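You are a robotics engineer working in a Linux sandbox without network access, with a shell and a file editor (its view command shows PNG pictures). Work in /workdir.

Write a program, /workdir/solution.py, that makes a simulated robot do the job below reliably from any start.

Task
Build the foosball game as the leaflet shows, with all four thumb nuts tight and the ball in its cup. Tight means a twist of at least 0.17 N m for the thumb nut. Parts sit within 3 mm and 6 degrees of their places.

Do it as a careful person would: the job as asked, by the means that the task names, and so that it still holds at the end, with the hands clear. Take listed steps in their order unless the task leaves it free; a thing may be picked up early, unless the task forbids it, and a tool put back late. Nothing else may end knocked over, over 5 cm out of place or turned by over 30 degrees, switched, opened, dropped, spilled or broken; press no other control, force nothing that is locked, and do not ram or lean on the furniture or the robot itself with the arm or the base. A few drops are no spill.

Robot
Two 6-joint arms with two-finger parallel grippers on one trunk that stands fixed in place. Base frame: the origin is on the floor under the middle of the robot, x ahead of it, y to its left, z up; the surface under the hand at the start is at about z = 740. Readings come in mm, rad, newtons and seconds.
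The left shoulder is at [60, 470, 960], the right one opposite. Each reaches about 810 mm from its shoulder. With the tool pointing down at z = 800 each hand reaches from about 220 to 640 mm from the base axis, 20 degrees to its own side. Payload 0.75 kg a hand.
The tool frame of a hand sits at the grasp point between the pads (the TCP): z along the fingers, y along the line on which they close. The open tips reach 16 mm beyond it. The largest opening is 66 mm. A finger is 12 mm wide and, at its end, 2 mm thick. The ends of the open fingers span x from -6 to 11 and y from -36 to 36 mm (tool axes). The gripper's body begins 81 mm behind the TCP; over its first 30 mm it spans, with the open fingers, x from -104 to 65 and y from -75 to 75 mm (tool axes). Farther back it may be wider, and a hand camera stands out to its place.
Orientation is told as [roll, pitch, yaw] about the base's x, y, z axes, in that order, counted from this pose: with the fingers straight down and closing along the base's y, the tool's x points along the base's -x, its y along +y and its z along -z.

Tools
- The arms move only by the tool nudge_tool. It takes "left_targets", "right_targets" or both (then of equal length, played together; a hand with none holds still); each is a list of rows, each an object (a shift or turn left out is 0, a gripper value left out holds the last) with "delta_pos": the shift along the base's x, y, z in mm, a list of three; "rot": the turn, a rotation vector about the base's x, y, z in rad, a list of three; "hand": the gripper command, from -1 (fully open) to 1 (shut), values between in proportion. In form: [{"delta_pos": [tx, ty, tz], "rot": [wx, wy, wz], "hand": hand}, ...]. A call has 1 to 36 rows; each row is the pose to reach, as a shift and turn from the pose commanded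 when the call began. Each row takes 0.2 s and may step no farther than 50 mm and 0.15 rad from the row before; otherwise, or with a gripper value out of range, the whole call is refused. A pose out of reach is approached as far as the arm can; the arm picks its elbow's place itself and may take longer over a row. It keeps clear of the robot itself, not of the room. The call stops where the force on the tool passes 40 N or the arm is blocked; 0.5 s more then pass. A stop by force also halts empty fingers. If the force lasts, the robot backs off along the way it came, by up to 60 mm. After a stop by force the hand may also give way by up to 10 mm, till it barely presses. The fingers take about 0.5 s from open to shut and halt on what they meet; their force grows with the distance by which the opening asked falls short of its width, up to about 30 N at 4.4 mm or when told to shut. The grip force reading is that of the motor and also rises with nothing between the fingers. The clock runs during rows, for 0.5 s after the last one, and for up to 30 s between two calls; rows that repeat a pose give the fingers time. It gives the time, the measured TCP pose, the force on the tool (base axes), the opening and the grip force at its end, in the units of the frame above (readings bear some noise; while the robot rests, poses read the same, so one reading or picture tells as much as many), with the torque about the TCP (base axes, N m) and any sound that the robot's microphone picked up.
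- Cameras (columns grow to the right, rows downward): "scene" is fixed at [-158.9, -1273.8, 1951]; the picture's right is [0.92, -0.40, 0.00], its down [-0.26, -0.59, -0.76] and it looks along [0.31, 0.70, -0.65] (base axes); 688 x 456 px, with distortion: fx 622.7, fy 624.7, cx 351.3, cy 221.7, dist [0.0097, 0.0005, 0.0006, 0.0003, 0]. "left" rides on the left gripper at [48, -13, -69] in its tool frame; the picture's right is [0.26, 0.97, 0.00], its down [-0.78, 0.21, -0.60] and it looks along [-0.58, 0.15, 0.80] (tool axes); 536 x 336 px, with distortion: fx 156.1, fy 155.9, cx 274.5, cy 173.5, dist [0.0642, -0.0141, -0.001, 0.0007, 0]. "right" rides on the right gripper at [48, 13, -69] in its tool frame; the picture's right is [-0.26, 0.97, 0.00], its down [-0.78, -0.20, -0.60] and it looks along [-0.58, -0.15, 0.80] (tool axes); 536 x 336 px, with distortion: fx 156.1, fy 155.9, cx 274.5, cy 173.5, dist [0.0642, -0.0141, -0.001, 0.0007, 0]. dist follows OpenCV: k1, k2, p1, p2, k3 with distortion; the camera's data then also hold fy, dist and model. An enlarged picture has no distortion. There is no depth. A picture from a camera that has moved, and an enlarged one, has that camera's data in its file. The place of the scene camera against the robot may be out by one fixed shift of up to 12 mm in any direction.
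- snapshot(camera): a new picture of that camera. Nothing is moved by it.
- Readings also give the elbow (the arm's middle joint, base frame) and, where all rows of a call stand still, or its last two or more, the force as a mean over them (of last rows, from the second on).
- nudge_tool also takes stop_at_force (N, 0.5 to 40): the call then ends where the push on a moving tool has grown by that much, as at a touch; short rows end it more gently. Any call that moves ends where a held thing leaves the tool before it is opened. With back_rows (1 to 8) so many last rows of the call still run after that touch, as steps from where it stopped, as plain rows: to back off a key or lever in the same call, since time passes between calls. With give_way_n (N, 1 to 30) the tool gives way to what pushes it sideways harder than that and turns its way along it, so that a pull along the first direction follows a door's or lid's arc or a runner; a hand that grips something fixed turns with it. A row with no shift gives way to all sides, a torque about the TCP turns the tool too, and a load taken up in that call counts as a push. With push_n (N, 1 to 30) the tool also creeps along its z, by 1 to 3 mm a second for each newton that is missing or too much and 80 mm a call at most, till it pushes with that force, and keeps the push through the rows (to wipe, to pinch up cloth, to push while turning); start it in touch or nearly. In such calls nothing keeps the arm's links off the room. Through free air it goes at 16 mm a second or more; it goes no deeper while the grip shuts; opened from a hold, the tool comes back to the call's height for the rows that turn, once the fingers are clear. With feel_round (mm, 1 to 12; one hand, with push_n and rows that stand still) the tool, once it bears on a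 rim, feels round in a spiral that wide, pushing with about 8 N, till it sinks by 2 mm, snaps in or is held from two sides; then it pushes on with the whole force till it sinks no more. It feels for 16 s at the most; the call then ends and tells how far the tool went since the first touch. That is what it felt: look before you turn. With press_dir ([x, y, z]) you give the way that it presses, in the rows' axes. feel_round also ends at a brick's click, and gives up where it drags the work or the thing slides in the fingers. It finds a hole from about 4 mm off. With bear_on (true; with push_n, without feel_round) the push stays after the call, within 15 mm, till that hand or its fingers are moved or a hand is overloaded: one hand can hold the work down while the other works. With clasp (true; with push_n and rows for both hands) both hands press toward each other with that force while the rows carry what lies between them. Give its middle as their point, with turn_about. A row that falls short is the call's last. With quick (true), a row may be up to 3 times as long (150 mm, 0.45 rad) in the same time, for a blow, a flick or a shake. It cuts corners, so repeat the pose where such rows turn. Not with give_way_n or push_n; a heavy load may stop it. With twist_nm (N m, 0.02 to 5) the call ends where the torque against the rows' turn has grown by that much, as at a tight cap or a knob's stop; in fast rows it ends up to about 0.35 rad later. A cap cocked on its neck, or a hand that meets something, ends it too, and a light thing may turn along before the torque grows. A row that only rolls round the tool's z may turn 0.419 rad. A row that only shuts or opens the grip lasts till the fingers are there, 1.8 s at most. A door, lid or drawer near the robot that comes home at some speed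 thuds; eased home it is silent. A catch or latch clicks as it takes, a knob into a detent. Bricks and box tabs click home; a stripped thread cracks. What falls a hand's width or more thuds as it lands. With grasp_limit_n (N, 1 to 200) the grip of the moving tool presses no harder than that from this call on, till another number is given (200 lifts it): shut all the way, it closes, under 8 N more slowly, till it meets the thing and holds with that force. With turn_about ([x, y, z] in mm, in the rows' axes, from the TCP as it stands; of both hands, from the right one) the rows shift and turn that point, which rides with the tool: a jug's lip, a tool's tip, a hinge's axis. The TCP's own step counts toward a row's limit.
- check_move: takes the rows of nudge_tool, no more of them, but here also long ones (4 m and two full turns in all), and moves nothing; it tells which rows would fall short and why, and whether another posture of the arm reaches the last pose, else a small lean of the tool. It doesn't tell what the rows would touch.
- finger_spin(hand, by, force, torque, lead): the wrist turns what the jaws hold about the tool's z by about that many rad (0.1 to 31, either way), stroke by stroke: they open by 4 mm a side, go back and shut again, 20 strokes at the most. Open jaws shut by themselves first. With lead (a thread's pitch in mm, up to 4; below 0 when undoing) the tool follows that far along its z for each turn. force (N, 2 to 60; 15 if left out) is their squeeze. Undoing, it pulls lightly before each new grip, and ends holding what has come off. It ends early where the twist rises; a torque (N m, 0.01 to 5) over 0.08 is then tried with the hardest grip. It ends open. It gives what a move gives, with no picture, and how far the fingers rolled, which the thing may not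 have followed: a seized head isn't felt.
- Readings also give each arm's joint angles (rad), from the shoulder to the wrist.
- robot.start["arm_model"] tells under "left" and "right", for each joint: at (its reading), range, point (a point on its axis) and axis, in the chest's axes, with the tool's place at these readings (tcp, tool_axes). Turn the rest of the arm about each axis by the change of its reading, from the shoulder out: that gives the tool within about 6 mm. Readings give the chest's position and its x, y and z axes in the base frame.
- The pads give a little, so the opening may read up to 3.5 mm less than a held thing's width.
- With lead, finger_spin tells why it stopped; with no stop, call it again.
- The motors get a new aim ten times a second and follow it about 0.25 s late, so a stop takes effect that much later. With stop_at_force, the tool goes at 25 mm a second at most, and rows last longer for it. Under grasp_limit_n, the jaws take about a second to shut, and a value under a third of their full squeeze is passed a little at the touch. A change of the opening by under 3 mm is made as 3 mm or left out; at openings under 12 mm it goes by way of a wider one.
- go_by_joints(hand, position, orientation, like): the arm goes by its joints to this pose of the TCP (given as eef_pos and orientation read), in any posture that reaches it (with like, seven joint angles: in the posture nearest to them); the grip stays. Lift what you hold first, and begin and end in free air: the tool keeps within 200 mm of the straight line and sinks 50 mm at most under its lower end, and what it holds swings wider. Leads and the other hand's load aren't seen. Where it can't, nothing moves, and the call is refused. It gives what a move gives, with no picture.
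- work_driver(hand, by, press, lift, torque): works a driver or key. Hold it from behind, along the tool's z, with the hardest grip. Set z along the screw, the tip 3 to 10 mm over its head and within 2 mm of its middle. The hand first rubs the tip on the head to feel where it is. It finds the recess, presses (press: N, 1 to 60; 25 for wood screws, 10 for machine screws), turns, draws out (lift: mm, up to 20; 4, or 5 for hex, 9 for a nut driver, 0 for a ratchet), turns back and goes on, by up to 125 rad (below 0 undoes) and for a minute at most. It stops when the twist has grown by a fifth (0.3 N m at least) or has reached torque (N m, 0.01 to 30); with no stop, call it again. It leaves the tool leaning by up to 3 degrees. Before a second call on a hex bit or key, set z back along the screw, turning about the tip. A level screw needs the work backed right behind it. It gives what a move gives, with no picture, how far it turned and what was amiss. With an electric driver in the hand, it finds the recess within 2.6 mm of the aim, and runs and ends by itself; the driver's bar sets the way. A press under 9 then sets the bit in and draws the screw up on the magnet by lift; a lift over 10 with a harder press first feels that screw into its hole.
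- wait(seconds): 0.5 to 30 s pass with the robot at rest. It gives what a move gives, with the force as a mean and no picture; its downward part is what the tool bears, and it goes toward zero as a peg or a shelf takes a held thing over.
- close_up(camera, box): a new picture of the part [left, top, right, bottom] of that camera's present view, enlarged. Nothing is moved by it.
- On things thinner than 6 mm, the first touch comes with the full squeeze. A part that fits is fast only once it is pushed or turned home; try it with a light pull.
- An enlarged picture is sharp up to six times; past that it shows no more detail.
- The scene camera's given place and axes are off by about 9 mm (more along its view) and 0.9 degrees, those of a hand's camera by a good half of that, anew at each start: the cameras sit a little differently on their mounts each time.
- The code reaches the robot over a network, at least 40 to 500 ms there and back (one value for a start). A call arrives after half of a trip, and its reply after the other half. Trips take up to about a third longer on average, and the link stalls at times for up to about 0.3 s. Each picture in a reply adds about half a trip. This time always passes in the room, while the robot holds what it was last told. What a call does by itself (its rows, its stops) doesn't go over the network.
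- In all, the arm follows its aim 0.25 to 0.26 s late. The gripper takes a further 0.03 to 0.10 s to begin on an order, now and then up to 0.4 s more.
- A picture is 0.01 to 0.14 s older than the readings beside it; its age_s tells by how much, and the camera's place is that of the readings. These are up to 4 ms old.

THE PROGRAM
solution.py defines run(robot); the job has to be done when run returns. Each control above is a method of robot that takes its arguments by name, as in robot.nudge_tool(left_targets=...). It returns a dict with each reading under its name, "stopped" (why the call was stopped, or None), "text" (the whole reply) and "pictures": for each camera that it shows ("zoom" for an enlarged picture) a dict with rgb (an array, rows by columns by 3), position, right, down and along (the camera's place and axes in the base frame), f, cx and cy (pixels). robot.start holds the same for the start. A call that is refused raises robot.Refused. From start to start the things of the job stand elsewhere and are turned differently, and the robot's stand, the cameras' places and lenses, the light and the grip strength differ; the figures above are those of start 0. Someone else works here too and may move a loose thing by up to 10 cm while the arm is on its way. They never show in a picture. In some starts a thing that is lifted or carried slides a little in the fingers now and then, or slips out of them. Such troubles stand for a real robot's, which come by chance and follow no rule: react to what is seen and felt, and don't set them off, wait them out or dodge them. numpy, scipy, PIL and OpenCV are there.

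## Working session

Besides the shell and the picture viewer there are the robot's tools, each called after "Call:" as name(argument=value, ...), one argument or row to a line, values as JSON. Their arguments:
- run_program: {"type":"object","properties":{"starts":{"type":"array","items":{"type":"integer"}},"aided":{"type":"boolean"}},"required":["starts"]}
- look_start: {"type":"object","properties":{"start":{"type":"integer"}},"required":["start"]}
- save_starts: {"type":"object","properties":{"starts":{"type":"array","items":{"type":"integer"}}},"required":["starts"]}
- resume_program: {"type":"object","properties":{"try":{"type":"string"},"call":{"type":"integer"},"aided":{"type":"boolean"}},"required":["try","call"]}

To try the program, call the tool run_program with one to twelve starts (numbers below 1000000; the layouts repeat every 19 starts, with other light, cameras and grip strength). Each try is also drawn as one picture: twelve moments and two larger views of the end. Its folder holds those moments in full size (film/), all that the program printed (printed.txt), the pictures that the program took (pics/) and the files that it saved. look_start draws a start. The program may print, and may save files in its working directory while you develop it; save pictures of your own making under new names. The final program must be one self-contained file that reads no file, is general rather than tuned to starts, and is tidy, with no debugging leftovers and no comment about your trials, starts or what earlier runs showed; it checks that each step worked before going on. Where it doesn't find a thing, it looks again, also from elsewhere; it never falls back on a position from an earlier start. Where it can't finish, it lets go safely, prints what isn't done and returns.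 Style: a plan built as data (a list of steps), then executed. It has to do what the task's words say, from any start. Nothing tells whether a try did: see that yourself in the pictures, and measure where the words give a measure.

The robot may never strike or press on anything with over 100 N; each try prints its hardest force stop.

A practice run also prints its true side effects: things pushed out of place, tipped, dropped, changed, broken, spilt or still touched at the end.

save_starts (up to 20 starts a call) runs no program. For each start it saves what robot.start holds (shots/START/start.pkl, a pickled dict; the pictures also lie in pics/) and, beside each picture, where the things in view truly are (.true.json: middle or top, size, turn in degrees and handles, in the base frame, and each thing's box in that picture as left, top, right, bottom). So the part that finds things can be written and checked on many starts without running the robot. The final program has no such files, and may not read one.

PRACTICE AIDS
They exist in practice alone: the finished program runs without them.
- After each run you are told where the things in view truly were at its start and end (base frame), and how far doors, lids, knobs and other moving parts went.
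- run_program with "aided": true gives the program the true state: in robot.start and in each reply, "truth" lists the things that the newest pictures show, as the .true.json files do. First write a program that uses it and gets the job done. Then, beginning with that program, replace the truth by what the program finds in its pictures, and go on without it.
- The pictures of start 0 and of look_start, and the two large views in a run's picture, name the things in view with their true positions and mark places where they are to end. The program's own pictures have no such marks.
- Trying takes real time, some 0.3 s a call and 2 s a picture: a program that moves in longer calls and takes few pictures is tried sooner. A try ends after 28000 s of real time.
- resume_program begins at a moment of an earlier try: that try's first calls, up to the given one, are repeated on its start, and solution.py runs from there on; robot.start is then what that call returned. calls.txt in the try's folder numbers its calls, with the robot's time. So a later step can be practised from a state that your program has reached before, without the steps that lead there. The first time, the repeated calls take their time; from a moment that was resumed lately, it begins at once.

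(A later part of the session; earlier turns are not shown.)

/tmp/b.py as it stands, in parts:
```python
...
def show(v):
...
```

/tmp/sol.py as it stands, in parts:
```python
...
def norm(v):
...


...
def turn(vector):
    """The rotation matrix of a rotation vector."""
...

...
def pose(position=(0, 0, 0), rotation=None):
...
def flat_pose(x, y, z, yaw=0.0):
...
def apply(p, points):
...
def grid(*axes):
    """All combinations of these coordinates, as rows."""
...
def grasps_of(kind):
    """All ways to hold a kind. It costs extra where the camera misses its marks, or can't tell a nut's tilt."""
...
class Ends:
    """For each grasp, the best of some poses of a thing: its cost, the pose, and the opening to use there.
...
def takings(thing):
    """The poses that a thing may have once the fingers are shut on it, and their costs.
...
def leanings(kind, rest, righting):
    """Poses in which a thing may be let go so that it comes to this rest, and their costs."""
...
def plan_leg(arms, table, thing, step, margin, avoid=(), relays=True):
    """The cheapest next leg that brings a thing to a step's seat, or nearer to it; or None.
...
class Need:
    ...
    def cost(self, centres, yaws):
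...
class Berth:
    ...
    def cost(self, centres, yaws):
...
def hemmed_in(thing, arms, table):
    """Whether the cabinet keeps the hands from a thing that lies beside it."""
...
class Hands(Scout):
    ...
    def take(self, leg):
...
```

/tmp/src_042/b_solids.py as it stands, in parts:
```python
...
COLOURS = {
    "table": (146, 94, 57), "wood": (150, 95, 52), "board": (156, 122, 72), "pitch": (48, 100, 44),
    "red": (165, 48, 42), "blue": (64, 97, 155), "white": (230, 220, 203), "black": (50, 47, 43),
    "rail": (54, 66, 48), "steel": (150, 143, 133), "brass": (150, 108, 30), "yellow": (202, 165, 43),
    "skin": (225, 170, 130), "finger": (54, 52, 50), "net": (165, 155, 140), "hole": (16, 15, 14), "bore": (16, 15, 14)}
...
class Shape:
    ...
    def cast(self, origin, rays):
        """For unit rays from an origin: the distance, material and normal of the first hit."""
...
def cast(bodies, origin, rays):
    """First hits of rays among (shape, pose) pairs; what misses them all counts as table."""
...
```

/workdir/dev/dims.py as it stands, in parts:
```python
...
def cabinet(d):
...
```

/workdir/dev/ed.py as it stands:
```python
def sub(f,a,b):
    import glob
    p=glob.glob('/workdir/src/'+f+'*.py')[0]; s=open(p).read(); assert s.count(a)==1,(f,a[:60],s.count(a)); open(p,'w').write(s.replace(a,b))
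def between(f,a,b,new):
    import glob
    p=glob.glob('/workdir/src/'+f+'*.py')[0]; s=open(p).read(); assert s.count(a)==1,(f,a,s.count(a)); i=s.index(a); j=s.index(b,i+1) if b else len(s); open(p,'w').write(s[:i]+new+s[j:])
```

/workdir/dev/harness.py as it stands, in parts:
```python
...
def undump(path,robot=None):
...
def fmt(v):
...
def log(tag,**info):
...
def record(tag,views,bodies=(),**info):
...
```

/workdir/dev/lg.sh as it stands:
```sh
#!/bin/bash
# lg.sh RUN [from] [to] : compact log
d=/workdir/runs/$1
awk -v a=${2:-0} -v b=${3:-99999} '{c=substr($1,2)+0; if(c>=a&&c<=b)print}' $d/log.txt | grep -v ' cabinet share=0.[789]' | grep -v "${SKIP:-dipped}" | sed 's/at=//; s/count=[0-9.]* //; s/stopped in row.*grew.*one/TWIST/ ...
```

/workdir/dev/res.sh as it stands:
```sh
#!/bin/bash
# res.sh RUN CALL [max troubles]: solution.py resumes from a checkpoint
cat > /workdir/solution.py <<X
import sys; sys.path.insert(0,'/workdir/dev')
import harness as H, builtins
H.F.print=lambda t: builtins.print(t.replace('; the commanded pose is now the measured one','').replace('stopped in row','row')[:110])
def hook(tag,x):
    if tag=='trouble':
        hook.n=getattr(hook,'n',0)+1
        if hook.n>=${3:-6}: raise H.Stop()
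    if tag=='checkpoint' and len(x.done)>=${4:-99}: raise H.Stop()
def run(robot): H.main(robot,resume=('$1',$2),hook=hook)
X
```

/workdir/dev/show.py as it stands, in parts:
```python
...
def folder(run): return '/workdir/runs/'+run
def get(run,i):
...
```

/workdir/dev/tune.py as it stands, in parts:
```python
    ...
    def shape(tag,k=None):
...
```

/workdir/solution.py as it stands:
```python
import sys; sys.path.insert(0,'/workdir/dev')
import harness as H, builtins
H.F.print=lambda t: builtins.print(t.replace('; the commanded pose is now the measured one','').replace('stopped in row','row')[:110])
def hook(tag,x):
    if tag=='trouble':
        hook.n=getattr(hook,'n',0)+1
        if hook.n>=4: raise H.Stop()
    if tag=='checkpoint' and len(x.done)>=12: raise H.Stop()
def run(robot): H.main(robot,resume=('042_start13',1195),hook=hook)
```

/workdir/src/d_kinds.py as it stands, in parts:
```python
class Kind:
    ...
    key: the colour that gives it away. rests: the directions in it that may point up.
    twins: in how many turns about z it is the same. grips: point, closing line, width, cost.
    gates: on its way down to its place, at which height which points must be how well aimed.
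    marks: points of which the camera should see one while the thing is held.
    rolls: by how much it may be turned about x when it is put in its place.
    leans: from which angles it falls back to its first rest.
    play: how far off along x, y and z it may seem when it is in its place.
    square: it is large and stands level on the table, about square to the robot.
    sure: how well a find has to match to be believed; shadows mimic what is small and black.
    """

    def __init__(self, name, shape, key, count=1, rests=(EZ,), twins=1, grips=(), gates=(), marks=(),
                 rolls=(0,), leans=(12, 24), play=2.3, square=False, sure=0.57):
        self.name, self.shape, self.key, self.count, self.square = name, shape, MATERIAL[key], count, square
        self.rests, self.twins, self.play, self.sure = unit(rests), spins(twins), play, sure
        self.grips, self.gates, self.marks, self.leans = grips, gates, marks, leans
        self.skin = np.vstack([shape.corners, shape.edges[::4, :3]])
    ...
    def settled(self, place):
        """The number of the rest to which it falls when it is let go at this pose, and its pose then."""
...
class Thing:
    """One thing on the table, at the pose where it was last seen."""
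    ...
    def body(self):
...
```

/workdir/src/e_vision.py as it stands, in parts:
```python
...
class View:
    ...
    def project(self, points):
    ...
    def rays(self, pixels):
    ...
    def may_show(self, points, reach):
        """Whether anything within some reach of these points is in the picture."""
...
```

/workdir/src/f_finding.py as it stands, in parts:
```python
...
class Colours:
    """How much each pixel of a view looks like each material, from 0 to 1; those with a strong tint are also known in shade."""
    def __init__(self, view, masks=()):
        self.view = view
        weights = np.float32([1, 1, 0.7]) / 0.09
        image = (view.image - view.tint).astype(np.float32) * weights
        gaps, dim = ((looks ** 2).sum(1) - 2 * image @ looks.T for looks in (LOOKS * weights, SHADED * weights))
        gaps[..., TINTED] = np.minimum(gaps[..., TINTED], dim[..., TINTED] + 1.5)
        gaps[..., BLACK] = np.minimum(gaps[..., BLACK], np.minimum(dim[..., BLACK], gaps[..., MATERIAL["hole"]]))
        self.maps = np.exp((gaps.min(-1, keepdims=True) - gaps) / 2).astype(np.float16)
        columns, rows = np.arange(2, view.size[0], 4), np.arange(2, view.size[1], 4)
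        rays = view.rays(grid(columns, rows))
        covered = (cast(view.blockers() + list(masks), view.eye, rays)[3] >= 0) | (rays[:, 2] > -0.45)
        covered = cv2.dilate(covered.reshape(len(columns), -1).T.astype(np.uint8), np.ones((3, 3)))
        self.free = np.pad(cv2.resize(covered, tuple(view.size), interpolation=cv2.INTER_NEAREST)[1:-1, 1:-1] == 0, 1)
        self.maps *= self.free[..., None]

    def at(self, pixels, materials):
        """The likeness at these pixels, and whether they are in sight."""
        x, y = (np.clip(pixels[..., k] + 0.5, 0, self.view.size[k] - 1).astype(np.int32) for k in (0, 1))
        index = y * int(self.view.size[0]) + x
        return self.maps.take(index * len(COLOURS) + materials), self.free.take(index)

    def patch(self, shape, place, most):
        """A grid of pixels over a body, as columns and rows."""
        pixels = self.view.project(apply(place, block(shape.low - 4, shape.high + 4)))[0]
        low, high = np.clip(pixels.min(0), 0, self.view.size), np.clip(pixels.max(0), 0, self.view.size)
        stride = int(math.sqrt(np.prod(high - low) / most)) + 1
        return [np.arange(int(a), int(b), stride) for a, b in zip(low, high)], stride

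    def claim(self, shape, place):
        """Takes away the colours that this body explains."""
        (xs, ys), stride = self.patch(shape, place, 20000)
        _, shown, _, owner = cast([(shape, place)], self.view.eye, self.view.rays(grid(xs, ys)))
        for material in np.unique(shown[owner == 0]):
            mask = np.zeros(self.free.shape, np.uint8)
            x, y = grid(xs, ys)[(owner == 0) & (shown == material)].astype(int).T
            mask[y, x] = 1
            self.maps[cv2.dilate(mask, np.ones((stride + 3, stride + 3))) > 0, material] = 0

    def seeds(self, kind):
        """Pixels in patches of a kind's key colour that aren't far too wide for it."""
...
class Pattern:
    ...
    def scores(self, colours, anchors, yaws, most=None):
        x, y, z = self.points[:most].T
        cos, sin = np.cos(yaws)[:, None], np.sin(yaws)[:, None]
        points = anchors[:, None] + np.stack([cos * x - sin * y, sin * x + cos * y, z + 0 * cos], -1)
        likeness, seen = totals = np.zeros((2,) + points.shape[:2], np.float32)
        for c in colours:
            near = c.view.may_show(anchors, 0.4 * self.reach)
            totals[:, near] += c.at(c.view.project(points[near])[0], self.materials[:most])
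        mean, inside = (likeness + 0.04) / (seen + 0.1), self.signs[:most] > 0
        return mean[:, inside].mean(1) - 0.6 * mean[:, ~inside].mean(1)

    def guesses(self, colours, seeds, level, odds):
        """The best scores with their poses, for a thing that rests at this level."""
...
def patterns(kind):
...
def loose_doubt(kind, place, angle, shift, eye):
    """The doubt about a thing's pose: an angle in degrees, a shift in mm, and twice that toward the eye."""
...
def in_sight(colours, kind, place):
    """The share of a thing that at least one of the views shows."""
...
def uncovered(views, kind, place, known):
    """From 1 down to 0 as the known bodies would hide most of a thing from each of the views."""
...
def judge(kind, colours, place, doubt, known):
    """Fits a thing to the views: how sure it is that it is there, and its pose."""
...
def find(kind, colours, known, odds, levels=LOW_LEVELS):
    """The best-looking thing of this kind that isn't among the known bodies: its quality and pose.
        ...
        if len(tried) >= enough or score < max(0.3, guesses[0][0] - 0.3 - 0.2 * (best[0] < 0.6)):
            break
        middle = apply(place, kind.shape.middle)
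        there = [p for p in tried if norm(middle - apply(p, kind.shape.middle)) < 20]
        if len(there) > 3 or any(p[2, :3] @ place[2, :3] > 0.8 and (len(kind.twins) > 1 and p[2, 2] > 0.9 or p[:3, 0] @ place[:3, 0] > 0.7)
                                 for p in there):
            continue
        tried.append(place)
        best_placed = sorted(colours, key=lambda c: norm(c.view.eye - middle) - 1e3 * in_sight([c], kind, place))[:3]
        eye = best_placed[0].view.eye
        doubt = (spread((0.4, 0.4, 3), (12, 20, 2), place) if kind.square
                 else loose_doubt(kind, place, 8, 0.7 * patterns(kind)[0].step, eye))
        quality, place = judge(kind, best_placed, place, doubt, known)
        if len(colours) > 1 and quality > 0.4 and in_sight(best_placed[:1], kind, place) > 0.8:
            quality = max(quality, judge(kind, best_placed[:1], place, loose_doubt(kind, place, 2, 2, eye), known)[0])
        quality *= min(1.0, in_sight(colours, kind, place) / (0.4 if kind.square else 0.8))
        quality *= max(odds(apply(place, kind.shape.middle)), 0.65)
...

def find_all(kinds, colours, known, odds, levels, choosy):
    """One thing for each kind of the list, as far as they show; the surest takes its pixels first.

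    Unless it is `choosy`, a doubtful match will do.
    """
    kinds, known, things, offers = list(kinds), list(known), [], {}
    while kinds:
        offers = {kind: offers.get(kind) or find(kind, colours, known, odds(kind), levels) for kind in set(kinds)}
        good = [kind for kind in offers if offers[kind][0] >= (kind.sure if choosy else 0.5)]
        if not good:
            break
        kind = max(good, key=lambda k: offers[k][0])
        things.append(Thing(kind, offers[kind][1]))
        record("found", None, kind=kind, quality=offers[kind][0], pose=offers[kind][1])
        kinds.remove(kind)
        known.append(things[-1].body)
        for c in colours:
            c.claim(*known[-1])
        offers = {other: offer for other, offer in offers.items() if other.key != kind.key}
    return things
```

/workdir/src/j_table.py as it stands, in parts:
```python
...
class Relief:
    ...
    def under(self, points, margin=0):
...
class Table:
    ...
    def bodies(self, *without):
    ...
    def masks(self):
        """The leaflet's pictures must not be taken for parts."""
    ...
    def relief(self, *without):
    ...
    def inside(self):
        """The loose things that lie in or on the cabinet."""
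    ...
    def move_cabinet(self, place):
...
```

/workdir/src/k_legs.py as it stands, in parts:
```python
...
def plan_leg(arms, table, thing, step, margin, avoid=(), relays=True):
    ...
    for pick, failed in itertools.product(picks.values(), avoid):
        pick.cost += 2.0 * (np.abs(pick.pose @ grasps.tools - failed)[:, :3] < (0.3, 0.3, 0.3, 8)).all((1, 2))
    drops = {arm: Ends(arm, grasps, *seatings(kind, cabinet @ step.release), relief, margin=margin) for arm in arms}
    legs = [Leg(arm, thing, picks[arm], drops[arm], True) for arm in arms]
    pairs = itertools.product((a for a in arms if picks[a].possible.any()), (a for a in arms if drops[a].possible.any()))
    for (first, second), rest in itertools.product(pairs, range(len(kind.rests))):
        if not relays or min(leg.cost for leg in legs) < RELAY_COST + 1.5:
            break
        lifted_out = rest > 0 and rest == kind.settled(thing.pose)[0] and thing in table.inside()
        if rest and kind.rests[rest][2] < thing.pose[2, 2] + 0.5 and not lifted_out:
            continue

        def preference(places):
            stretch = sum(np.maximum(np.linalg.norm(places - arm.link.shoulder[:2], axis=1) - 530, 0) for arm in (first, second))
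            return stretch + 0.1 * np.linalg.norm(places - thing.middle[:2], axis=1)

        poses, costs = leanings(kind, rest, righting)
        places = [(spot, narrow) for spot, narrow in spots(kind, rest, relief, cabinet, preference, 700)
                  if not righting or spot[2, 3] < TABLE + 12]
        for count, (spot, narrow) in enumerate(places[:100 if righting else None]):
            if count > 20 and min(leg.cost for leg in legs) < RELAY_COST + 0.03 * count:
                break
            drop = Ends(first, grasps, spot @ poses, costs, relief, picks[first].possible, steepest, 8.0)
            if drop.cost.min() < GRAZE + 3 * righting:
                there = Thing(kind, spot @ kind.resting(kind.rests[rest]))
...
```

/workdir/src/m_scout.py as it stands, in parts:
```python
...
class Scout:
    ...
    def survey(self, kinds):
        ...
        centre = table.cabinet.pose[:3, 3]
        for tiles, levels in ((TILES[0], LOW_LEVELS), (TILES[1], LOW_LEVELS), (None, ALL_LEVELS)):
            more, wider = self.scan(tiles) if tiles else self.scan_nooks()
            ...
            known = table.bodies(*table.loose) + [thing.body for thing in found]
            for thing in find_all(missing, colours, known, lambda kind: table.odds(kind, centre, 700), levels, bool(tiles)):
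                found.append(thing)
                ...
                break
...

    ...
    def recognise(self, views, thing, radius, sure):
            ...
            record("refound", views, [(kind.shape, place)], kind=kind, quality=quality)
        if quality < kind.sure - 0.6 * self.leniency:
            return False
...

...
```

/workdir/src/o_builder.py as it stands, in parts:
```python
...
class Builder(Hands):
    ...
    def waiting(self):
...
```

```bash
cd /workdir; cat > /tmp/t3.py <<'E'
import sys; sys.argv=['x']; exec(open('/workdir/dev/show.py').read().split("if __name__")[0])
import time
b=undump(folder('045_start13')+'/ck1196.pkl'); T=b.table; T.phantoms=[]
views=[get('045_start13',i)['views'][0] for i in range(26)]
colours=[Colours(v,T.masks()) for v in views]
for c in colours:
    for t in T.assembly: c.claim(*t.body)
true=pose((455,64,756),turn(EX*np.pi)); known=T.bodies(*T.loose)
for i,c in enumerate(colours):
    px=c.view.project(true[:3,3])[0]
    if in_sight([c],NUT,true)>0.5:
        s=c.seeds(NUT); print(i,px,'unc %.2f'%uncovered([c.view],NUT,true,known),'seeds',len(s),(np.linalg.norm(s-px,axis=1)<25).sum(), 'q %.2f'%judge(NUT,[c],true,loose_doubt(NUT,true,6,5,c.view.eye),known)[0])
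odds=T.odds(NUT,T.cabinet.pose[:3,3],700); seeds=[c.seeds(NUT) for c in colours]
G=sorted([(s,p) for pat in patterns(NUT) for l in ALL_LEVELS for s,p in pat.guesses(colours,seeds,TABLE+l,odds)],key=lambda g:-g[0])
print([(round(float(s),2),fmt(p)) for s,p in G[:3]]); print([(k,round(float(s),2),fmt(p)) for k,(s,p) in enumerate(G) if norm(apply(p,NUT.shape.middle)-(455,64,748))<15][:3])
E
python3 /tmp/t3.py; python3 dev/show.py 045_start13 18-25p 0.6
```

```text
0 [399.01  44.78] unc 0.00 seeds 2252 0 q 0.00
4 [413.72  66.87] unc 0.00 seeds 247 7 q 0.00
5 [358.51 196.97] unc 0.00 seeds 1337 60 q 0.00
6 [337.72 276.45] unc 0.00 seeds 1344 23 q 0.00
8 [432.78 179.82] unc 0.00 seeds 962 1 q 0.00
9 [281.12 151.69] unc 1.00 seeds 1009 35 q 0.48
10 [280.17 294.91] unc 1.00 seeds 746 13 q 0.44
14 [277.84 282.64] unc 0.57 seeds 531 4 q 0.25
21 [502.64  34.6 ] unc 1.00 seeds 399 142 q 0.68
22 [139.16 277.34] unc 0.00 seeds 3624 0 q 0.00
23 [424.13  97.35] unc 0.00 seeds 5228 0 q 0.00
24 [305.67 128.73] unc 1.00 seeds 365 87 q 0.62
25 [297.06 311.58] unc 0.00 seeds 457 0 q 0.00
[(0.85, '(558.9,-674.1,780.2|-91 t90)'), (0.83, '(569.9,-676.5,766.2|-113 t90)'), (0.83, '(562.3,-651.2,780.2|76 t90)')]
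[]
```

View /tmp/m.png

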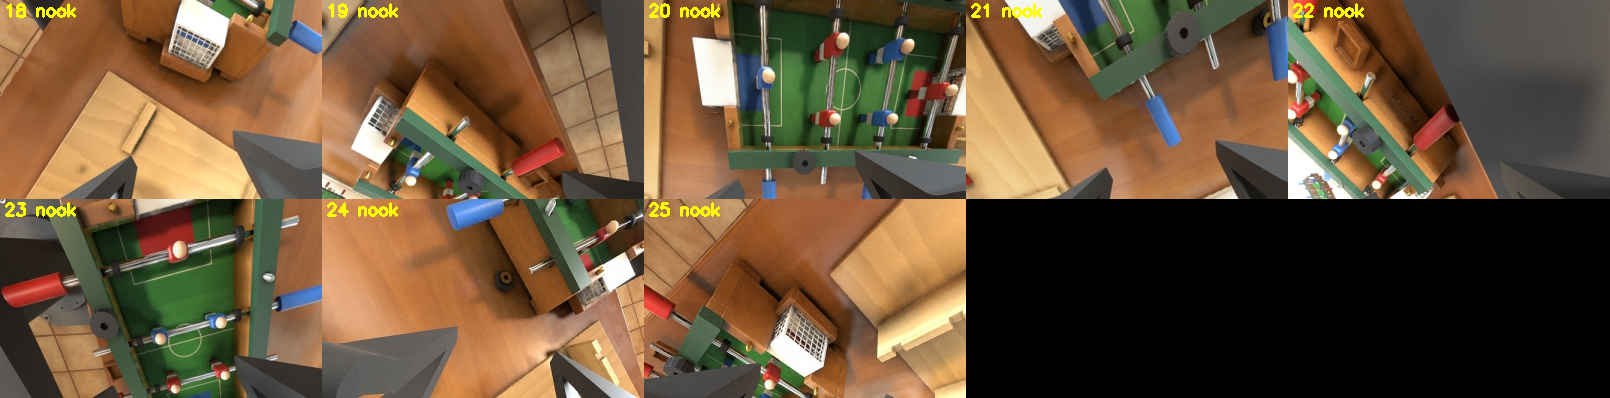

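```bash
cd /workdir; grep -n "def cast" -A32 src/b_solids.py; grep -n "def may_show" -A8 src/e_vision.py; python3 - <<'E'
exec(open('/workdir/dev/ed.py').read())
sub('f_','''        self.maps *= self.free[..., None]

    def at(self, pixels, materials):
        """The likeness at these pixels, and whether they are in sight."""
        x, y = (np.clip(pixels[..., k] + 0.5, 0, self.view.size[k] - 1).astype(np.int32) for k in (0, 1))
        index = y * int(self.view.size[0]) + x
        return self.maps.take(index * len(COLOURS) + materials), self.free.take(index)
''','''        self.maps *= self.free[..., None]
        self.depths = np.full(self.free.shape, np.inf, np.float32)

    def index(self, pixels):
        x, y = (np.clip(pixels[..., k] + 0.5, 0, self.view.size[k] - 1).astype(np.int32) for k in (0, 1))
        return y * int(self.view.size[0]) + x

    def at(self, pixels, materials):
        """The likeness at these pixels, and whether they are in sight."""
        index = self.index(pixels)
        return self.maps.take(index * len(COLOURS) + materials), self.free.take(index)

    def hidden(self, points):
        """Whether points lie behind a claimed body."""
        return np.linalg.norm(points - self.view.eye, axis=-1) > self.depths.take(self.index(self.view.project(points)[0])) + 25
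''')
sub('f_','''        """Takes away the colours that this body explains."""
        (xs, ys), stride = self.patch(shape, place, 20000)
        _, shown, _, owner = cast([(shape, place)], self.view.eye, self.view.rays(grid(xs, ys)))
''','''        """Takes away the colours that this body explains, and notes how far off it is."""
        (xs, ys), stride = self.patch(shape, place, 20000)
        if not len(xs) * len(ys):
            return
        distance, shown, _, owner = cast([(shape, place)], self.view.eye, self.view.rays(grid(xs, ys)))
        window = self.depths[ys[0]:ys[-1] + 1, xs[0]:xs[-1] + 1]
        np.minimum(window, cv2.resize(distance.reshape(len(xs), -1).T, window.shape[::-1], interpolation=cv2.INTER_NEAREST), window)
''')
sub('f_','''            near = c.view.may_show(anchors, 0.4 * self.reach)
''','''            near = c.view.may_show(anchors, 0.4 * self.reach) & ~c.hidden(anchors)
''')
sub('f_','''key=lambda c: norm(c.view.eye - middle) - 1e3 * in_sight([c], kind, place))[:3]''','''key=lambda c: norm(c.view.eye - middle) + 1e3 * (c.hidden(middle) - in_sight([c], kind, place)))[:3]''')
E
cat >> /tmp/t3.py <<'E'
t=time.time(); q,p=find(NUT,colours,known,odds,ALL_LEVELS); print(q,fmt(p),time.time()-t)
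E
python3 /tmp/t3.py | tail -3
```

```text
121:    def cast(self, origin, rays):
122-        """For unit rays from an origin: the distance, material and normal of the first hit."""
123-        offsets = self.centres - origin
124-        along = rays @ offsets.T
125-        ray, solid = np.nonzero((offsets ** 2).sum(1) - along ** 2 < self.radii ** 2)
126-        room = (self.planes[..., 3] - self.planes[..., :3] @ origin)[solid]
127-        slope = np.einsum("nfk,nk->nf", self.planes[solid, :, :3], rays[ray])
128-        meet = room / np.where(np.abs(slope) < 1e-9, 1e-9, slope)
129-        entries = np.where(slope <= -1e-9, meet, -np.inf)
130-        face, enter = entries.argmax(1), entries.max(1)
131-        hit = np.nonzero((enter < np.where(slope > -1e-9, meet, np.inf).min(1)) & (enter > 0))[0]
132-        hit = hit[np.argsort(-enter[hit])]
133-        distance, material, normal = np.full(len(rays), np.inf), np.zeros(len(rays), int), np.zeros((len(rays), 3))
134-        distance[ray[hit]] = enter[hit]
135-        material[ray[hit]] = self.materials[solid[hit]]
136-        normal[ray[hit]] = self.planes[solid[hit], face[hit], :3]
137-        return distance, material, normal
138-
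139-    def clearance(self, points, limit):
140-        """How far each point lies outside the shape, up to a limit."""
141-        result = np.full(len(points), float(limit))
142-        near = np.nonzero(((points > self.low - limit) & (points < self.high + limit)).all(1))[0]
143-        squares = ((points[near, None] - self.centres) ** 2).sum(2)
144-        point, solid = np.nonzero(squares < (self.radii + limit) ** 2)
145-        planes = self.planes[solid]
146-        outside = np.einsum("nfk,nk->nf", planes[..., :3], points[near[point]]) - planes[..., 3]
147-        np.minimum.at(result, near[point], outside.max(1))
148-        return result
149-
150-
151:def cast(bodies, origin, rays):
152-    """First hits of rays among (shape, pose) pairs; what misses them all counts as table."""
153-    distance, material = np.full(len(rays), np.inf), np.full(len(rays), MATERIAL["table"])
154-    normal, owner = np.tile(EZ, (len(rays), 1)), np.full(len(rays), -1)
155-    for index, (shape, place) in enumerate(bodies):
156-        offset = place[:3, 3] - origin
157-        near = np.nonzero(offset @ offset - (rays @ offset) ** 2 < shape.reach ** 2)[0]
158-        if len(near):
159-            d, m, n = shape.cast(-offset @ place[:3, :3], rays[near] @ place[:3, :3])
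160-            closer = d < distance[near]
161-            near = near[closer]
162-            distance[near], material[near], owner[near] = d[closer], m[closer], index
163-            normal[near] = n[closer] @ place[:3, :3].T
164-    return distance, material, normal, owner
165-
166-
167-def from_above(shape, place, points):
168-    """The height and material of a shape over points (x, y); -inf where it is not."""
169-    eye = np.r_[points.mean(0), 2e5]
170-    rays = unit(np.c_[points, np.full(len(points), place[2, 3])] - eye)
171-    distance, material, _ = shape.cast(apply(inverse(place), eye), rays @ place[:3, :3])
172-    return eye[2] + distance * rays[:, 2], material
52:    def may_show(self, points, reach):
53-        """Whether anything within some reach of these points is in the picture."""
54-        pixels, depth = self.project(points)
55-        return self.shows(pixels, -1.5 * reach * self.f / np.maximum(depth, 1.0)[..., None])
56-
57-    def sample(self, pixels):
58-        pixels = np.asarray(pixels, np.float32)
59-        return cv2.remap(self.image, pixels[..., 0], pixels[..., 1], cv2.INTER_LINEAR, borderMode=cv2.BORDER_REPLICATE)
60-
[(0.85, '(558.9,-674.1,780.2|-91 t90)'), (0.83, '(569.9,-676.5,766.2|-113 t90)'), (0.83, '(562.3,-651.2,780.2|76 t90)')]
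[(2013, 0.35, '(458.2,67.4,756.0|-56 t0)'), (2030, 0.35, '(455.9,64.7,756.0|-56 t0)'), (2089, 0.33, '(454.7,50.0,740.0|7 t0)')]
0.5137664408128424 (340.1,117.9,782.8|63 t87) 5.426645755767822
```

```bash
cd /workdir; python3 - <<'E'
exec(open('/workdir/dev/ed.py').read())
between('f_','def find_all(',None,'''def find_all(kinds, colours, known, odds, nooks):
    """One thing for each kind of the list, as far as they show; the surest takes its pixels first.

    The last views may be of `nooks`: each of these is also searched alone, and then a doubtful match will do.
    """
    def best(kind):
        groups = [colours] + [[c] for c in colours[len(colours) - nooks:]]
        finds = [find(kind, group, known, odds(kind), ALL_LEVELS if nooks else LOW_LEVELS) for group in groups]
        return max(finds, key=lambda offer: offer[0])

    kinds, known, things, offers = list(kinds), list(known), [], {}
    while kinds:
        offers = {kind: offers.get(kind) or best(kind) for kind in set(kinds)}
        good = [kind for kind in offers if offers[kind][0] >= (0.5 if nooks else kind.sure)]
        if not good:
            break
        kind = max(good, key=lambda k: offers[k][0])
        things.append(Thing(kind, offers[kind][1]))
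        record("found", None, kind=kind, quality=offers[kind][0], pose=offers[kind][1])
        kinds.remove(kind)
        known.append(things[-1].body)
        for c in colours:
            c.claim(*known[-1])
        offers = {other: offer for other, offer in offers.items() if other.key != kind.key}
    return things
''')
sub('m_','for tiles, levels in ((TILES[0], LOW_LEVELS), (TILES[1], LOW_LEVELS), (None, ALL_LEVELS)):','for tiles in (*TILES, None):')
sub('m_','lambda kind: table.odds(kind, centre, 700), levels, bool(tiles)):','lambda kind: table.odds(kind, centre, 700), 0 if tiles else len(more)):')
E
cat > /tmp/t3.py <<'E'
import sys; sys.argv=['x']; exec(open('/workdir/dev/show.py').read().split("if __name__")[0])
import time,re
b=undump(folder('045_start13')+'/ck1196.pkl'); T=b.table; T.phantoms=[]
L=open(folder('045_start13')+'/log.txt').read().split('trouble')
for part in L[:3]:
    ids=[int(i) for i in re.findall(r'#(\d+) (?:tile|nook)',part)]
    views=[get('045_start13',i)['views'][0] for i in ids]
    colours=[Colours(v,T.masks()) for v in views]
    for c in colours:
        for t in T.assembly: c.claim(*t.body)
    known=T.bodies(*T.loose); odds=T.odds(NUT,T.cabinet.pose[:3,3],700); t=time.time()
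    print([('%.2f'%q,fmt(p)) for c in colours[-8:] for q,p in [find(NUT,[c],known,odds,ALL_LEVELS)] if q>0.3],time.time()-t)
E
python3 /tmp/t3.py
```

```text
[('0.46', '(254.2,-236.4,748.0|3 t54)'), ('0.43', '(369.6,-194.0,766.4|15 t87)'), ('0.53', '(350.8,98.6,786.6|150 t61)'), ('0.66', '(452.3,69.6,752.0|-52 t8)'), ('0.45', '(240.0,62.8,831.4|12 t77)'), ('0.64', '(457.1,66.4,760.3|-65 t4)'), ('0.40', '(329.5,129.0,792.2|-119 t46)')] 17.121374130249023
[('0.59', '(360.1,108.2,778.8|61 t49)'), ('0.62', '(452.1,71.3,749.4|-62 t9)'), ('0.45', '(241.1,62.8,832.8|12 t80)'), ('0.65', '(326.1,121.3,845.0|-71 t19)'), ('0.38', '(334.1,141.1,795.9|13 t52)')] 15.308461666107178
[('0.38', '(381.6,-205.3,772.5|-150 t44)'), ('0.55', '(352.5,113.8,782.7|-85 t89)'), ('0.60', '(452.2,69.6,751.8|-54 t8)'), ('0.42', '(245.3,62.3,837.5|-74 t47)'), ('0.64', '(456.7,66.7,760.3|-70 t2)'), ('0.34', '(301.9,119.8,787.6|-128 t60)')] 15.397013187408447
```

```bash
cd /workdir; python3 - <<'E'
exec(open('/workdir/dev/ed.py').read())
sub('m_','if quality < kind.sure - 0.6 * self.leniency:','if quality < 0.57 - 0.6 * self.leniency:')
sub('d_','sure: how well a find has to match to be believed;','sure: how well a find from afar has to match to be believed;')
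E
dev/res.sh 042_start13 1195 5 12
```

```text
(no output)
```

Call:
resume_program(
  try="042_start13",
  call=1195,
  aided=true,
)

```text
start 13: the program ran to its end; ended at 2359 s after 143 calls; force stops 0; side effects: none; picture: runs/046_start13/film.png
truly, at the start (base frame, mm): foosball cabinet middle [466.0, -43.0, 791.0], turned -172.0 degrees; red keeper rod middle [403.0, 372.0, 787.0], turned -77.0 degrees; blue forward rod middle [460.0, 331.0, 787.0], turned 103.0 degrees; red forward rod middle [427.0, 269.0, 787.0], turned -77.0 degrees; blue keeper rod middle [484.0, 228.0, 787.0], turned 103.0 degrees; side rail middle [481.0, -279.0, 762.0], turned -3.0 degrees; goal middle [454.0, -375.0, 773.0], turned -93.0 degrees; red score bar middle [516.0, -411.0, 760.0], turned -3.0 degrees; side rail middle [479.0, -323.0, 762.0], turned -3.0 degrees; goal middle [460.0, -434.0, 773.0], turned 2.0 degrees; blue score bar middle [562.0, -414.0, 760.0], turned -3.0 degrees; yellow ball middle [408.0, -499.0, 749.0], turned 95.0 degrees; thumb nut middle [348.0, -372.0, 756.0], turned -93.0 degrees; thumb nut middle [342.0, -469.0, 756.0], turned -58.0 degrees; thumb nut middle [393.0, -374.0, 756.0], turned -93.0 degrees; thumb nut middle [406.0, -441.0, 756.0], turned 77.0 degrees
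truly, at the end (base frame, mm): foosball cabinet middle [351.0, -57.0, 791.0], turned -76.0 degrees; red keeper rod middle [318.0, 41.0, 803.0], turned -76.0 degrees; blue forward rod middle [378.0, -16.0, 803.0], turned 104.0 degrees; red forward rod middle [353.0, -95.0, 803.0], turned -76.0 degrees; blue keeper rod middle [413.0, -151.0, 803.0], turned 104.0 degrees; side rail middle [440.0, -34.0, 828.0], turned 105.0 degrees; goal middle [326.0, 93.0, 789.0], turned 104.0 degrees; red score bar middle [517.0, -412.0, 760.0], turned -2.0 degrees; side rail middle [288.0, -73.0, 828.0], turned 104.0 degrees; goal middle [402.0, -200.0, 789.0], turned -76.0 degrees; blue score bar middle [563.0, -414.0, 760.0], turned -2.0 degrees; yellow ball middle [408.0, -499.0, 749.0], turned 95.0 degrees; thumb nut middle [305.0, -141.0, 842.0], turned 71.0 degrees; thumb nut middle [455.0, 64.0, 748.0], turned -137.0 degrees; thumb nut middle [270.0, -6.0, 842.0], turned -77.0 degrees; thumb nut middle [458.0, -102.0, 842.0], turned -150.0 degrees
nut at the red end, plain side: no hand can bring a thumb nut to its seat
nut at the red end, plain side: no hand can bring a thumb nut to its seat
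nut at the red end, plain side: no hand can bring a thumb nut to its seat
nut at the red end, plain side: no hand can bring a thumb nut to its seat
nut at the red end, plain side: no hand can bring a thumb nut to its seat
stopped
off: red keeper rod [2, 2, 0] t9; red forward rod [2, 3, 0] t9; blue forward rod [2, -1, 0] t9; blue keeper rod [1, 0, 0] t9
done 11
calls 1338 t 2353 cpu 87
```

```bash
cd /workdir; SKIP='dipped|hauled|reviewed|tile|nook' W=150 dev/lg.sh 046_start13 | head -60
```

```text
c1196 t0 TRUTH off=red keeper rod [2, 3, 0] t9; red forward rod [2, 4, 0] t9; blue forward rod [3, -1, 0] t9; blue keeper rod [2, 0, 0] t9
c1196 t0 CHECKPOINT done=11 cpu=0
c1198 t2051 #0 tile 
c1201 t2054 #1 tile 
c1204 t2062 #2 tile 
c1206 t2068 #3 tile 
c1209 t2076 #4 tile 
c1212 t2079 #5 tile 
c1215 t2082 #6 tile 
c1217 t2085 #7 tile 
c1217 t2085 found red score bar q=0.83 pose=(519.8,-408.2,747.0|89 t5)
c1217 t2085 found blue score bar q=0.82 pose=(565.3,-409.9,748.5|89 t4)
c1217 t2085 found ball q=0.81 pose=(409.8,-496.3,747.5|-8 t0)
c1219 t2097 #8 tile 
c1222 t2101 #9 tile 
c1225 t2105 #10 tile 
c1227 t2108 #11 tile 
c1229 t2112 #12 tile 
c1232 t2121 #13 tile 
c1235 t2125 #14 tile 
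c1238 t2128 #15 tile 
c1240 t2132 #16 tile 
c1242 t2138 #17 tile 
c1244 t2151 #18 nook 
c1246 t2156 #19 nook 
c1248 t2160 #20 nook 
c1250 t2163 #21 nook 
c1252 t2167 #22 nook 
c1254 t2173 #23 nook 
c1257 t2183 #24 nook 
c1259 t2189 #25 nook 
c1259 t2189 found thumb nut q=0.74 pose=(454.4,65.2,755.9|-70 t2)
c1263 t2225 #26 kept thumb nut q=0.44 (454.8,66.1,757.2|-70 t6)
c1263 t2225 #27 refound thumb nut q=0.47 (454.8,66.1,757.2|-70 t6)
c1267 t2236 #28 kept thumb nut q=0.63 (454.1,66.2,758.4|-70 t4)
c1267 t2236 #29 refound thumb nut q=0.67 (453.9,66.3,760.2|-70 t4)
c1267 t2236 series total=42.43 series=[[5, 210, 1], [4, 270, 2]]
c1273 t2248 dipped miss=[-0.21 0.02 -0.11 0.13 -0.09 -0.46] joints=[ 0.07 -0.02 0.13 -0.17 -0.26 0.25] side=[1, 1, 1, 1, -1, 1] bias=[-0.04 -0.45 0.34
c1273 t2248 close in miss=[ 0.17 -0.09 0.45]
c1275 t2251 pin opening=4.90
c1276 t2252 hauled miss=[ 0.12 -0.34 0.42 6.32 3.4 0.16] strain=[-1.66 0. 0. 0. 0. 0. ] opening=4.90
c1277 t2253 hauled miss=[ 0.42 -0.17 0.82 5.86 5.71 -0.2 ] strain=[-1.97 -0.08 0.17 -0.17 -0.02 -0.05] opening=4.90
c1278 t2255 hauled miss=[ 0.36 -0.18 0.71 4.77 5.6 -0.2 ] strain=[-2.34 -0.11 0.19 -0.38 -0.12 0.05] opening=4.90
c1279 t2256 hauled miss=[ 0.01 0.25 -1.66 -13.03 -8.6 -0.18] strain=[-2.67 -0.07 0.11 -0.57 -0.14 0.14] opening=4.90
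c1280 t2257 hauled miss=[ -0.01 0.31 -1.89 -12.93 -8.51 -0.17] strain=[-1.86 0 -0.03 -0.47 -0.14 0.16] opening=4.90
c1280 t2257 pull pin=5 shift=[-12.99 -7.5 0. ] gone=[-25.92 -16.01 -0.17] opening=4.90 to=(354.9,-50.0,740.0|-73 t0)
c1281 t2257 series total=35.90 series=[[5, 330, 1]]
c1282 t2260 hauled miss=[ 0.49 0.71 -0.05 -1.96 2.28 0 ] strain=[0.48 0. 0. 0. 0. 0. ] opening=4.90
c1283 t2262 hauled miss=[0.24 0.37 0.46 2.15 3.51 0.02] strain=[ 0.43 0.01 -0.02 0.12 -0.37 -0.12] opening=4.90
c1283 t2262 pull pin=5 shift=[12.99 -7.5 0. ] gone=[15.14 -3.99 -0.22] opening=4.90 to=(364.0,-53.6,740.0|-75 t0)
c1284 t2262 series total=36.57 series=[]
c1289 t2272 reviewed goal s=0.85 shows=True
c1289 t2272 reviewed goal s=0.92 shows=True
c1289 t2272 reviewed red keeper rod s=0.79 shows=True
c1289 t2272 reviewed red forward rod s=0.80 shows=True
c1289 t2272 reviewed blue forward rod s=0.85 shows=True
c1289 t2272 reviewed blue keeper rod s=0.75 shows=True
c1289 t2272 reviewed rail s=0.80 shows=True
c1289 t2272 reviewed rail s=0.87 shows=True
c1293 t2278 #34 kept thumb nut q=0.64 (454.7,65.9,756.2|-72 t6)
```

```bash
cd /workdir; SKIP='dipped|hauled|reviewed|tile|nook' W=150 dev/lg.sh 046_start13 | tail -n +61 | head -50; python3 dev/show.py 046_start13 26,34 0.75
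```

```text
c1293 t2278 #35 refound thumb nut q=0.67 (454.7,65.9,756.2|-72 t6)
c1293 t2278 trouble text=no hand can bring a thumb nut to its seat
c1298 t2286 series total=26.76 series=[]
c1300 t2290 reviewed goal s=0.86 shows=True
c1300 t2290 reviewed goal s=0.93 shows=True
c1300 t2290 reviewed red keeper rod s=0.79 shows=True
c1300 t2290 reviewed red forward rod s=0.79 shows=True
c1300 t2290 reviewed blue forward rod s=0.86 shows=True
c1300 t2290 reviewed blue keeper rod s=0.74 shows=True
c1300 t2290 reviewed rail s=0.81 shows=True
c1300 t2290 reviewed rail s=0.87 shows=True
c1304 t2296 #38 kept thumb nut q=0.64 (454.5,65.9,755.8|-72 t4)
c1304 t2296 #39 refound thumb nut q=0.67 (454.5,65.9,755.8|-72 t4)
c1304 t2296 trouble text=no hand can bring a thumb nut to its seat
c1309 t2305 series total=37.07 series=[]
c1311 t2308 reviewed goal s=0.84 shows=True
c1311 t2308 reviewed goal s=0.93 shows=True
c1311 t2308 reviewed red keeper rod s=0.76 shows=True
c1311 t2308 reviewed red forward rod s=0.80 shows=True
c1311 t2308 reviewed blue forward rod s=0.85 shows=True
c1311 t2308 reviewed blue keeper rod s=0.75 shows=True
c1311 t2308 reviewed rail s=0.81 shows=True
c1311 t2308 reviewed rail s=0.87 shows=True
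c1315 t2314 #42 kept thumb nut q=0.71 (454.5,66.3,756.9|-72 t3)
c1315 t2314 #43 refound thumb nut q=0.74 (454.5,66.3,756.9|-72 t3)
c1315 t2314 trouble text=no hand can bring a thumb nut to its seat
c1320 t2324 series total=45.89 series=[]
c1322 t2328 reviewed goal s=0.89 shows=True
c1322 t2328 reviewed goal s=0.93 shows=True
c1322 t2328 reviewed red keeper rod s=0.77 shows=True
c1322 t2328 reviewed red forward rod s=0.79 shows=True
c1322 t2328 reviewed blue forward rod s=0.85 shows=True
c1322 t2328 reviewed blue keeper rod s=0.76 shows=True
c1322 t2328 reviewed rail s=0.80 shows=True
c1322 t2328 reviewed rail s=0.88 shows=True
c1326 t2334 #46 kept thumb nut q=0.71 (454.4,66.1,757.0|-69 t2)
c1326 t2334 #47 refound thumb nut q=0.74 (454.4,66.1,757.0|-69 t2)
c1326 t2334 trouble text=no hand can bring a thumb nut to its seat
c1331 t2343 series total=55.91 series=[]
c1333 t2347 reviewed goal s=0.88 shows=True
c1333 t2347 reviewed goal s=0.92 shows=True
c1333 t2347 reviewed red keeper rod s=0.77 shows=True
c1333 t2347 reviewed red forward rod s=0.80 shows=True
c1333 t2347 reviewed blue forward rod s=0.84 shows=True
c1333 t2347 reviewed blue keeper rod s=0.76 shows=True
c1333 t2347 reviewed rail s=0.84 shows=True
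c1333 t2347 reviewed rail s=0.88 shows=True
c1337 t2353 #50 kept thumb nut q=0.62 (454.5,65.8,756.1|-69 t2)
c1337 t2353 #51 refound thumb nut q=0.65 (454.5,65.8,756.1|-69 t2)
c1337 t2353 trouble text=no hand can bring a thumb nut to its seat
```

View /tmp/m.png

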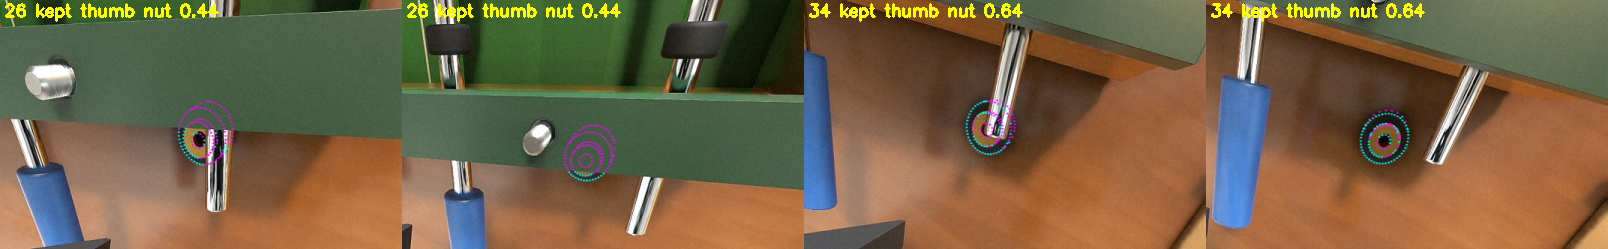

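```bash
cd /workdir; cat > /tmp/t4.py <<'E'
import sys; sys.argv=['x']; exec(open('/workdir/dev/show.py').read().split("if __name__")[0])
import time,re
b=undump(folder('046_start13')+'/ck1196.pkl'); T=b.table; T.phantoms=[]
T.move_cabinet(flat_pose(364,-53.6,740,-75*DEG))
nut=Thing(NUT,get('046_start13',47)['bodies'][0][1]); T.loose=[t for t in T.loose if t.kind is not NUT]+[nut]
step=b.waiting[0]; print(step.title,T.edge)
for c in (flat_pose(364,-53.6,740,-75*DEG),flat_pose(364,-130,740,-75*DEG),flat_pose(364,-200,740,-75*DEG)):
    T.move_cabinet(c); relief=T.relief(nut)
    print('hemmed',hemmed_in(nut,b.arms,T),[Ends(a,grasps_of(NUT),*takings(nut),r,steepest=s).cost.min() for a in b.arms for r in (relief,T.relief(nut,*T.assembly)) for s in (STEEPEST,STEEPEST_RIGHTING)])
    t=time.time(); leg=plan_leg(b.arms,T,nut,step,10); print(leg and (leg.cost,leg.last,fmt(leg.tool),fmt(leg.end),leg.end[2,2],leg.width),time.time()-t)
G=grasps_of(NUT); print(len(G.tools),np.unique(np.degrees(np.arccos(-G.tools[:,2,2])).round()))
E
python3 /tmp/t4.py; grep -n "def nut_shape" -A12 src/c_parts.py
```

```text
nut at the red end, plain side (np.float64(241.0), np.float64(-0.013999999999999901))
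hemmed False [np.float64(2.6543283466577083), np.float64(2.6543283466577083), np.float64(0.004328346657708223), np.float64(0.004328346657708223), np.float64(inf), np.float64(inf), np.float64(1.00456332637506), np.float64(1.00456332637506)]
None 1.120823621749878
hemmed False [np.float64(0.004328346657708223), np.float64(0.004328346657708223), np.float64(0.004328346657708223), np.float64(0.004328346657708223), np.float64(inf), np.float64(inf), np.float64(1.00456332637506), np.float64(1.00456332637506)]
(np.float64(15.741496295317615), False, '(450.8,71.0,756.8|-53 t17)', '(431.0,147.0,757.7|-135 t66)', np.float64(-0.40673664307580026), np.float64(24.0)) 9.393415927886963
hemmed False [np.float64(0.004328346657708223), np.float64(0.004328346657708223), np.float64(0.004328346657708223), np.float64(0.004328346657708223), np.float64(1.017608115850109), np.float64(1.017608115850109), np.float64(1.00456332637506), np.float64(1.00456332637506)]
(np.float64(14.42365431943598), False, '(446.9,67.2,755.9|-9 t25)', '(410.0,112.0,755.3|-135 t78)', np.float64(-0.20791169081775934), np.float64(24.0)) 19.928199768066406
264 [  0.   9.  18.  27.  36.  45.  54.  63.  72.  81.  90.  99. 108. 117. 126. 135. 144. 153. 162. 171. 180.]
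54:def nut_shape():
55-    return Shape([cylinder("black", EZ * 4.8, EZ * 16, 12.2, 0.2), cylinder("brass", EZ * 0, EZ * 4.8, 7.7, 0.2),
56-                  cylinder("hole", EZ * -0.05, EZ * 16.05, 3.25)])
57-
58-
59-def bar_shape(colour):
60-    """Along x."""
61-    solids = [box(colour, (-54, 54), (-8, 8), (0, 10.8), 0.8), cylinder("steel", (-33, 0, 19.5), (33, 0, 19.5), 1.2)]
62-    for s in SIDES:
63-        solids += [box(colour, (s * 30.8, s * 34.8), (-2.6, 2.6), (10, 25), 0.6),
64-                   cylinder("bore", (s * 43, 0, -0.05), (s * 43, 0, 10.85), 3.0)]
65-    solids += [cylinder("white", (x - 3.9, 0, 19.5), (x + 3.9, 0, 19.5), 5, 3.8) for x in range(-18, 19, 9)]
66-    return Shape(solids)
```

```bash
cd /workdir; python3 - <<'E'
exec(open('/workdir/dev/ed.py').read())
sub('k_','''        lifted_out = rest > 0 and rest == kind.settled(thing.pose)[0] and thing in table.inside()
''','''        lifted_out = rest > 0 and rest == kind.settled(thing.pose)[0]
''')
sub('k_','''                  if not righting or spot[2, 3] < TABLE + 12]''','''                  if not righting or relief.under(spot[:3, 3], 50 * lifted_out) < TABLE + 12 + 10 * lifted_out]''')
E
python3 /tmp/t4.py | head -5
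```

```text
nut at the red end, plain side (np.float64(241.0), np.float64(-0.013999999999999901))
hemmed False [np.float64(2.6543283466577083), np.float64(2.6543283466577083), np.float64(0.004328346657708223), np.float64(0.004328346657708223), np.float64(inf), np.float64(inf), np.float64(1.00456332637506), np.float64(1.00456332637506)]
(np.float64(25.46283560114837), False, '(453.7,65.7,758.4|21 t11)', '(445.0,161.0,756.0|-107 t0)', np.float64(-1.0), np.float64(24.0)) 26.360971212387085
hemmed False [np.float64(0.004328346657708223), np.float64(0.004328346657708223), np.float64(0.004328346657708223), np.float64(0.004328346657708223), np.float64(inf), np.float64(inf), np.float64(1.00456332637506), np.float64(1.00456332637506)]
(np.float64(15.741496295317615), False, '(450.8,71.0,756.8|-53 t17)', '(431.0,147.0,757.7|-135 t66)', np.float64(-0.40673664307580026), np.float64(24.0)) 132.26997184753418
```

```bash
cd /workdir; python3 - <<'E'
exec(open('/workdir/dev/ed.py').read())
sub('k_','''        lifted_out = rest > 0 and rest == kind.settled(thing.pose)[0]
''','''        lifted_out = rest > 0 and rest == kind.settled(thing.pose)[0] and min(leg.cost for leg in legs) > 25
''')
sub('k_','poses, costs = leanings(kind, rest, righting)','poses, costs = leanings(kind, rest, righting and not lifted_out)')
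sub('k_','places[:100 if righting else None]','places[:15 if lifted_out else 100 if righting else None]')
E
python3 /tmp/t4.py | head -5 | cut -c1-200;  dev/res.sh 042_start13 1195 5 12
```

```text
nut at the red end, plain side (np.float64(241.0), np.float64(-0.013999999999999901))
hemmed False [np.float64(2.6543283466577083), np.float64(2.6543283466577083), np.float64(0.004328346657708223), np.float64(0.004328346657708223), np.float64(inf), np.float64(inf), np.float64(1.0045633
(np.float64(25.46283560114837), False, '(453.7,65.7,758.4|21 t11)', '(445.0,161.0,756.0|-92 t0)', np.float64(-1.0), np.float64(24.0)) 1.6486701965332031
hemmed False [np.float64(0.004328346657708223), np.float64(0.004328346657708223), np.float64(0.004328346657708223), np.float64(0.004328346657708223), np.float64(inf), np.float64(inf), np.float64(1.004
(np.float64(15.741496295317615), False, '(450.8,71.0,756.8|-53 t17)', '(431.0,147.0,757.7|-135 t66)', np.float64(-0.40673664307580026), np.float64(24.0)) 10.149688720703125
```

Call:
resume_program(
  try="042_start13",
  call=1195,
  aided=true,
)

```text
start 13: the program ran to its end; ended at 2698 s after 342 calls; force stops 2, the hardest at 40 N; side effects: none; picture: runs/047_start13/film.png
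truly, at the start (base frame, mm): foosball cabinet middle [466.0, -43.0, 791.0], turned -172.0 degrees; red keeper rod middle [403.0, 372.0, 787.0], turned -77.0 degrees; blue forward rod middle [460.0, 331.0, 787.0], turned 103.0 degrees; red forward rod middle [427.0, 269.0, 787.0], turned -77.0 degrees; blue keeper rod middle [484.0, 228.0, 787.0], turned 103.0 degrees; side rail middle [481.0, -279.0, 762.0], turned -3.0 degrees; goal middle [454.0, -375.0, 773.0], turned -93.0 degrees; red score bar middle [516.0, -411.0, 760.0], turned -3.0 degrees; side rail middle [479.0, -323.0, 762.0], turned -3.0 degrees; goal middle [460.0, -434.0, 773.0], turned 2.0 degrees; blue score bar middle [562.0, -414.0, 760.0], turned -3.0 degrees; yellow ball middle [408.0, -499.0, 749.0], turned 95.0 degrees; thumb nut middle [348.0, -372.0, 756.0], turned -93.0 degrees; thumb nut middle [342.0, -469.0, 756.0], turned -58.0 degrees; thumb nut middle [393.0, -374.0, 756.0], turned -93.0 degrees; thumb nut middle [406.0, -441.0, 756.0], turned 77.0 degrees
truly, at the end (base frame, mm): foosball cabinet middle [355.0, -47.0, 791.0], turned -73.0 degrees; red keeper rod middle [320.0, 50.0, 803.0], turned -73.0 degrees; blue forward rod middle [369.0, -9.0, 803.0], turned 107.0 degrees; red forward rod middle [350.0, -88.0, 803.0], turned -73.0 degrees; blue keeper rod middle [409.0, -143.0, 803.0], turned 106.0 degrees; side rail middle [443.0, -20.0, 828.0], turned 107.0 degrees; goal middle [325.0, 102.0, 789.0], turned 107.0 degrees; red score bar middle [517.0, -412.0, 760.0], turned -2.0 degrees; side rail middle [292.0, -65.0, 828.0], turned 107.0 degrees; goal middle [411.0, -189.0, 789.0], turned -73.0 degrees; blue score bar middle [563.0, -414.0, 760.0], turned -2.0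 degrees; yellow ball middle [408.0, -499.0, 749.0], turned 95.0 degrees; thumb nut middle [312.0, -133.0, 842.0], turned 74.0 degrees; thumb nut middle [423.0, 46.0, 842.0], turned -66.0 degrees; thumb nut middle [272.0, 1.0, 842.0], turned -74.0 degrees; thumb nut middle [463.0, -88.0, 842.0], turned -147.0 degrees
nut at the red end, plain side: the left arm was stopped: row 6 (left hand): the force on the tool passed its 
nut at the red end, plain side: the left arm was stopped: row 4 (left hand): the force on the tool passed its 
stopped
off: red keeper rod [2, 5, 0] t9; red forward rod [3, -6, 0] t9; blue forward rod [3, -13, 0] t9; blue keeper rod [3, -14, 0] t9
done 12
calls 1537 t 2697 cpu 263
```

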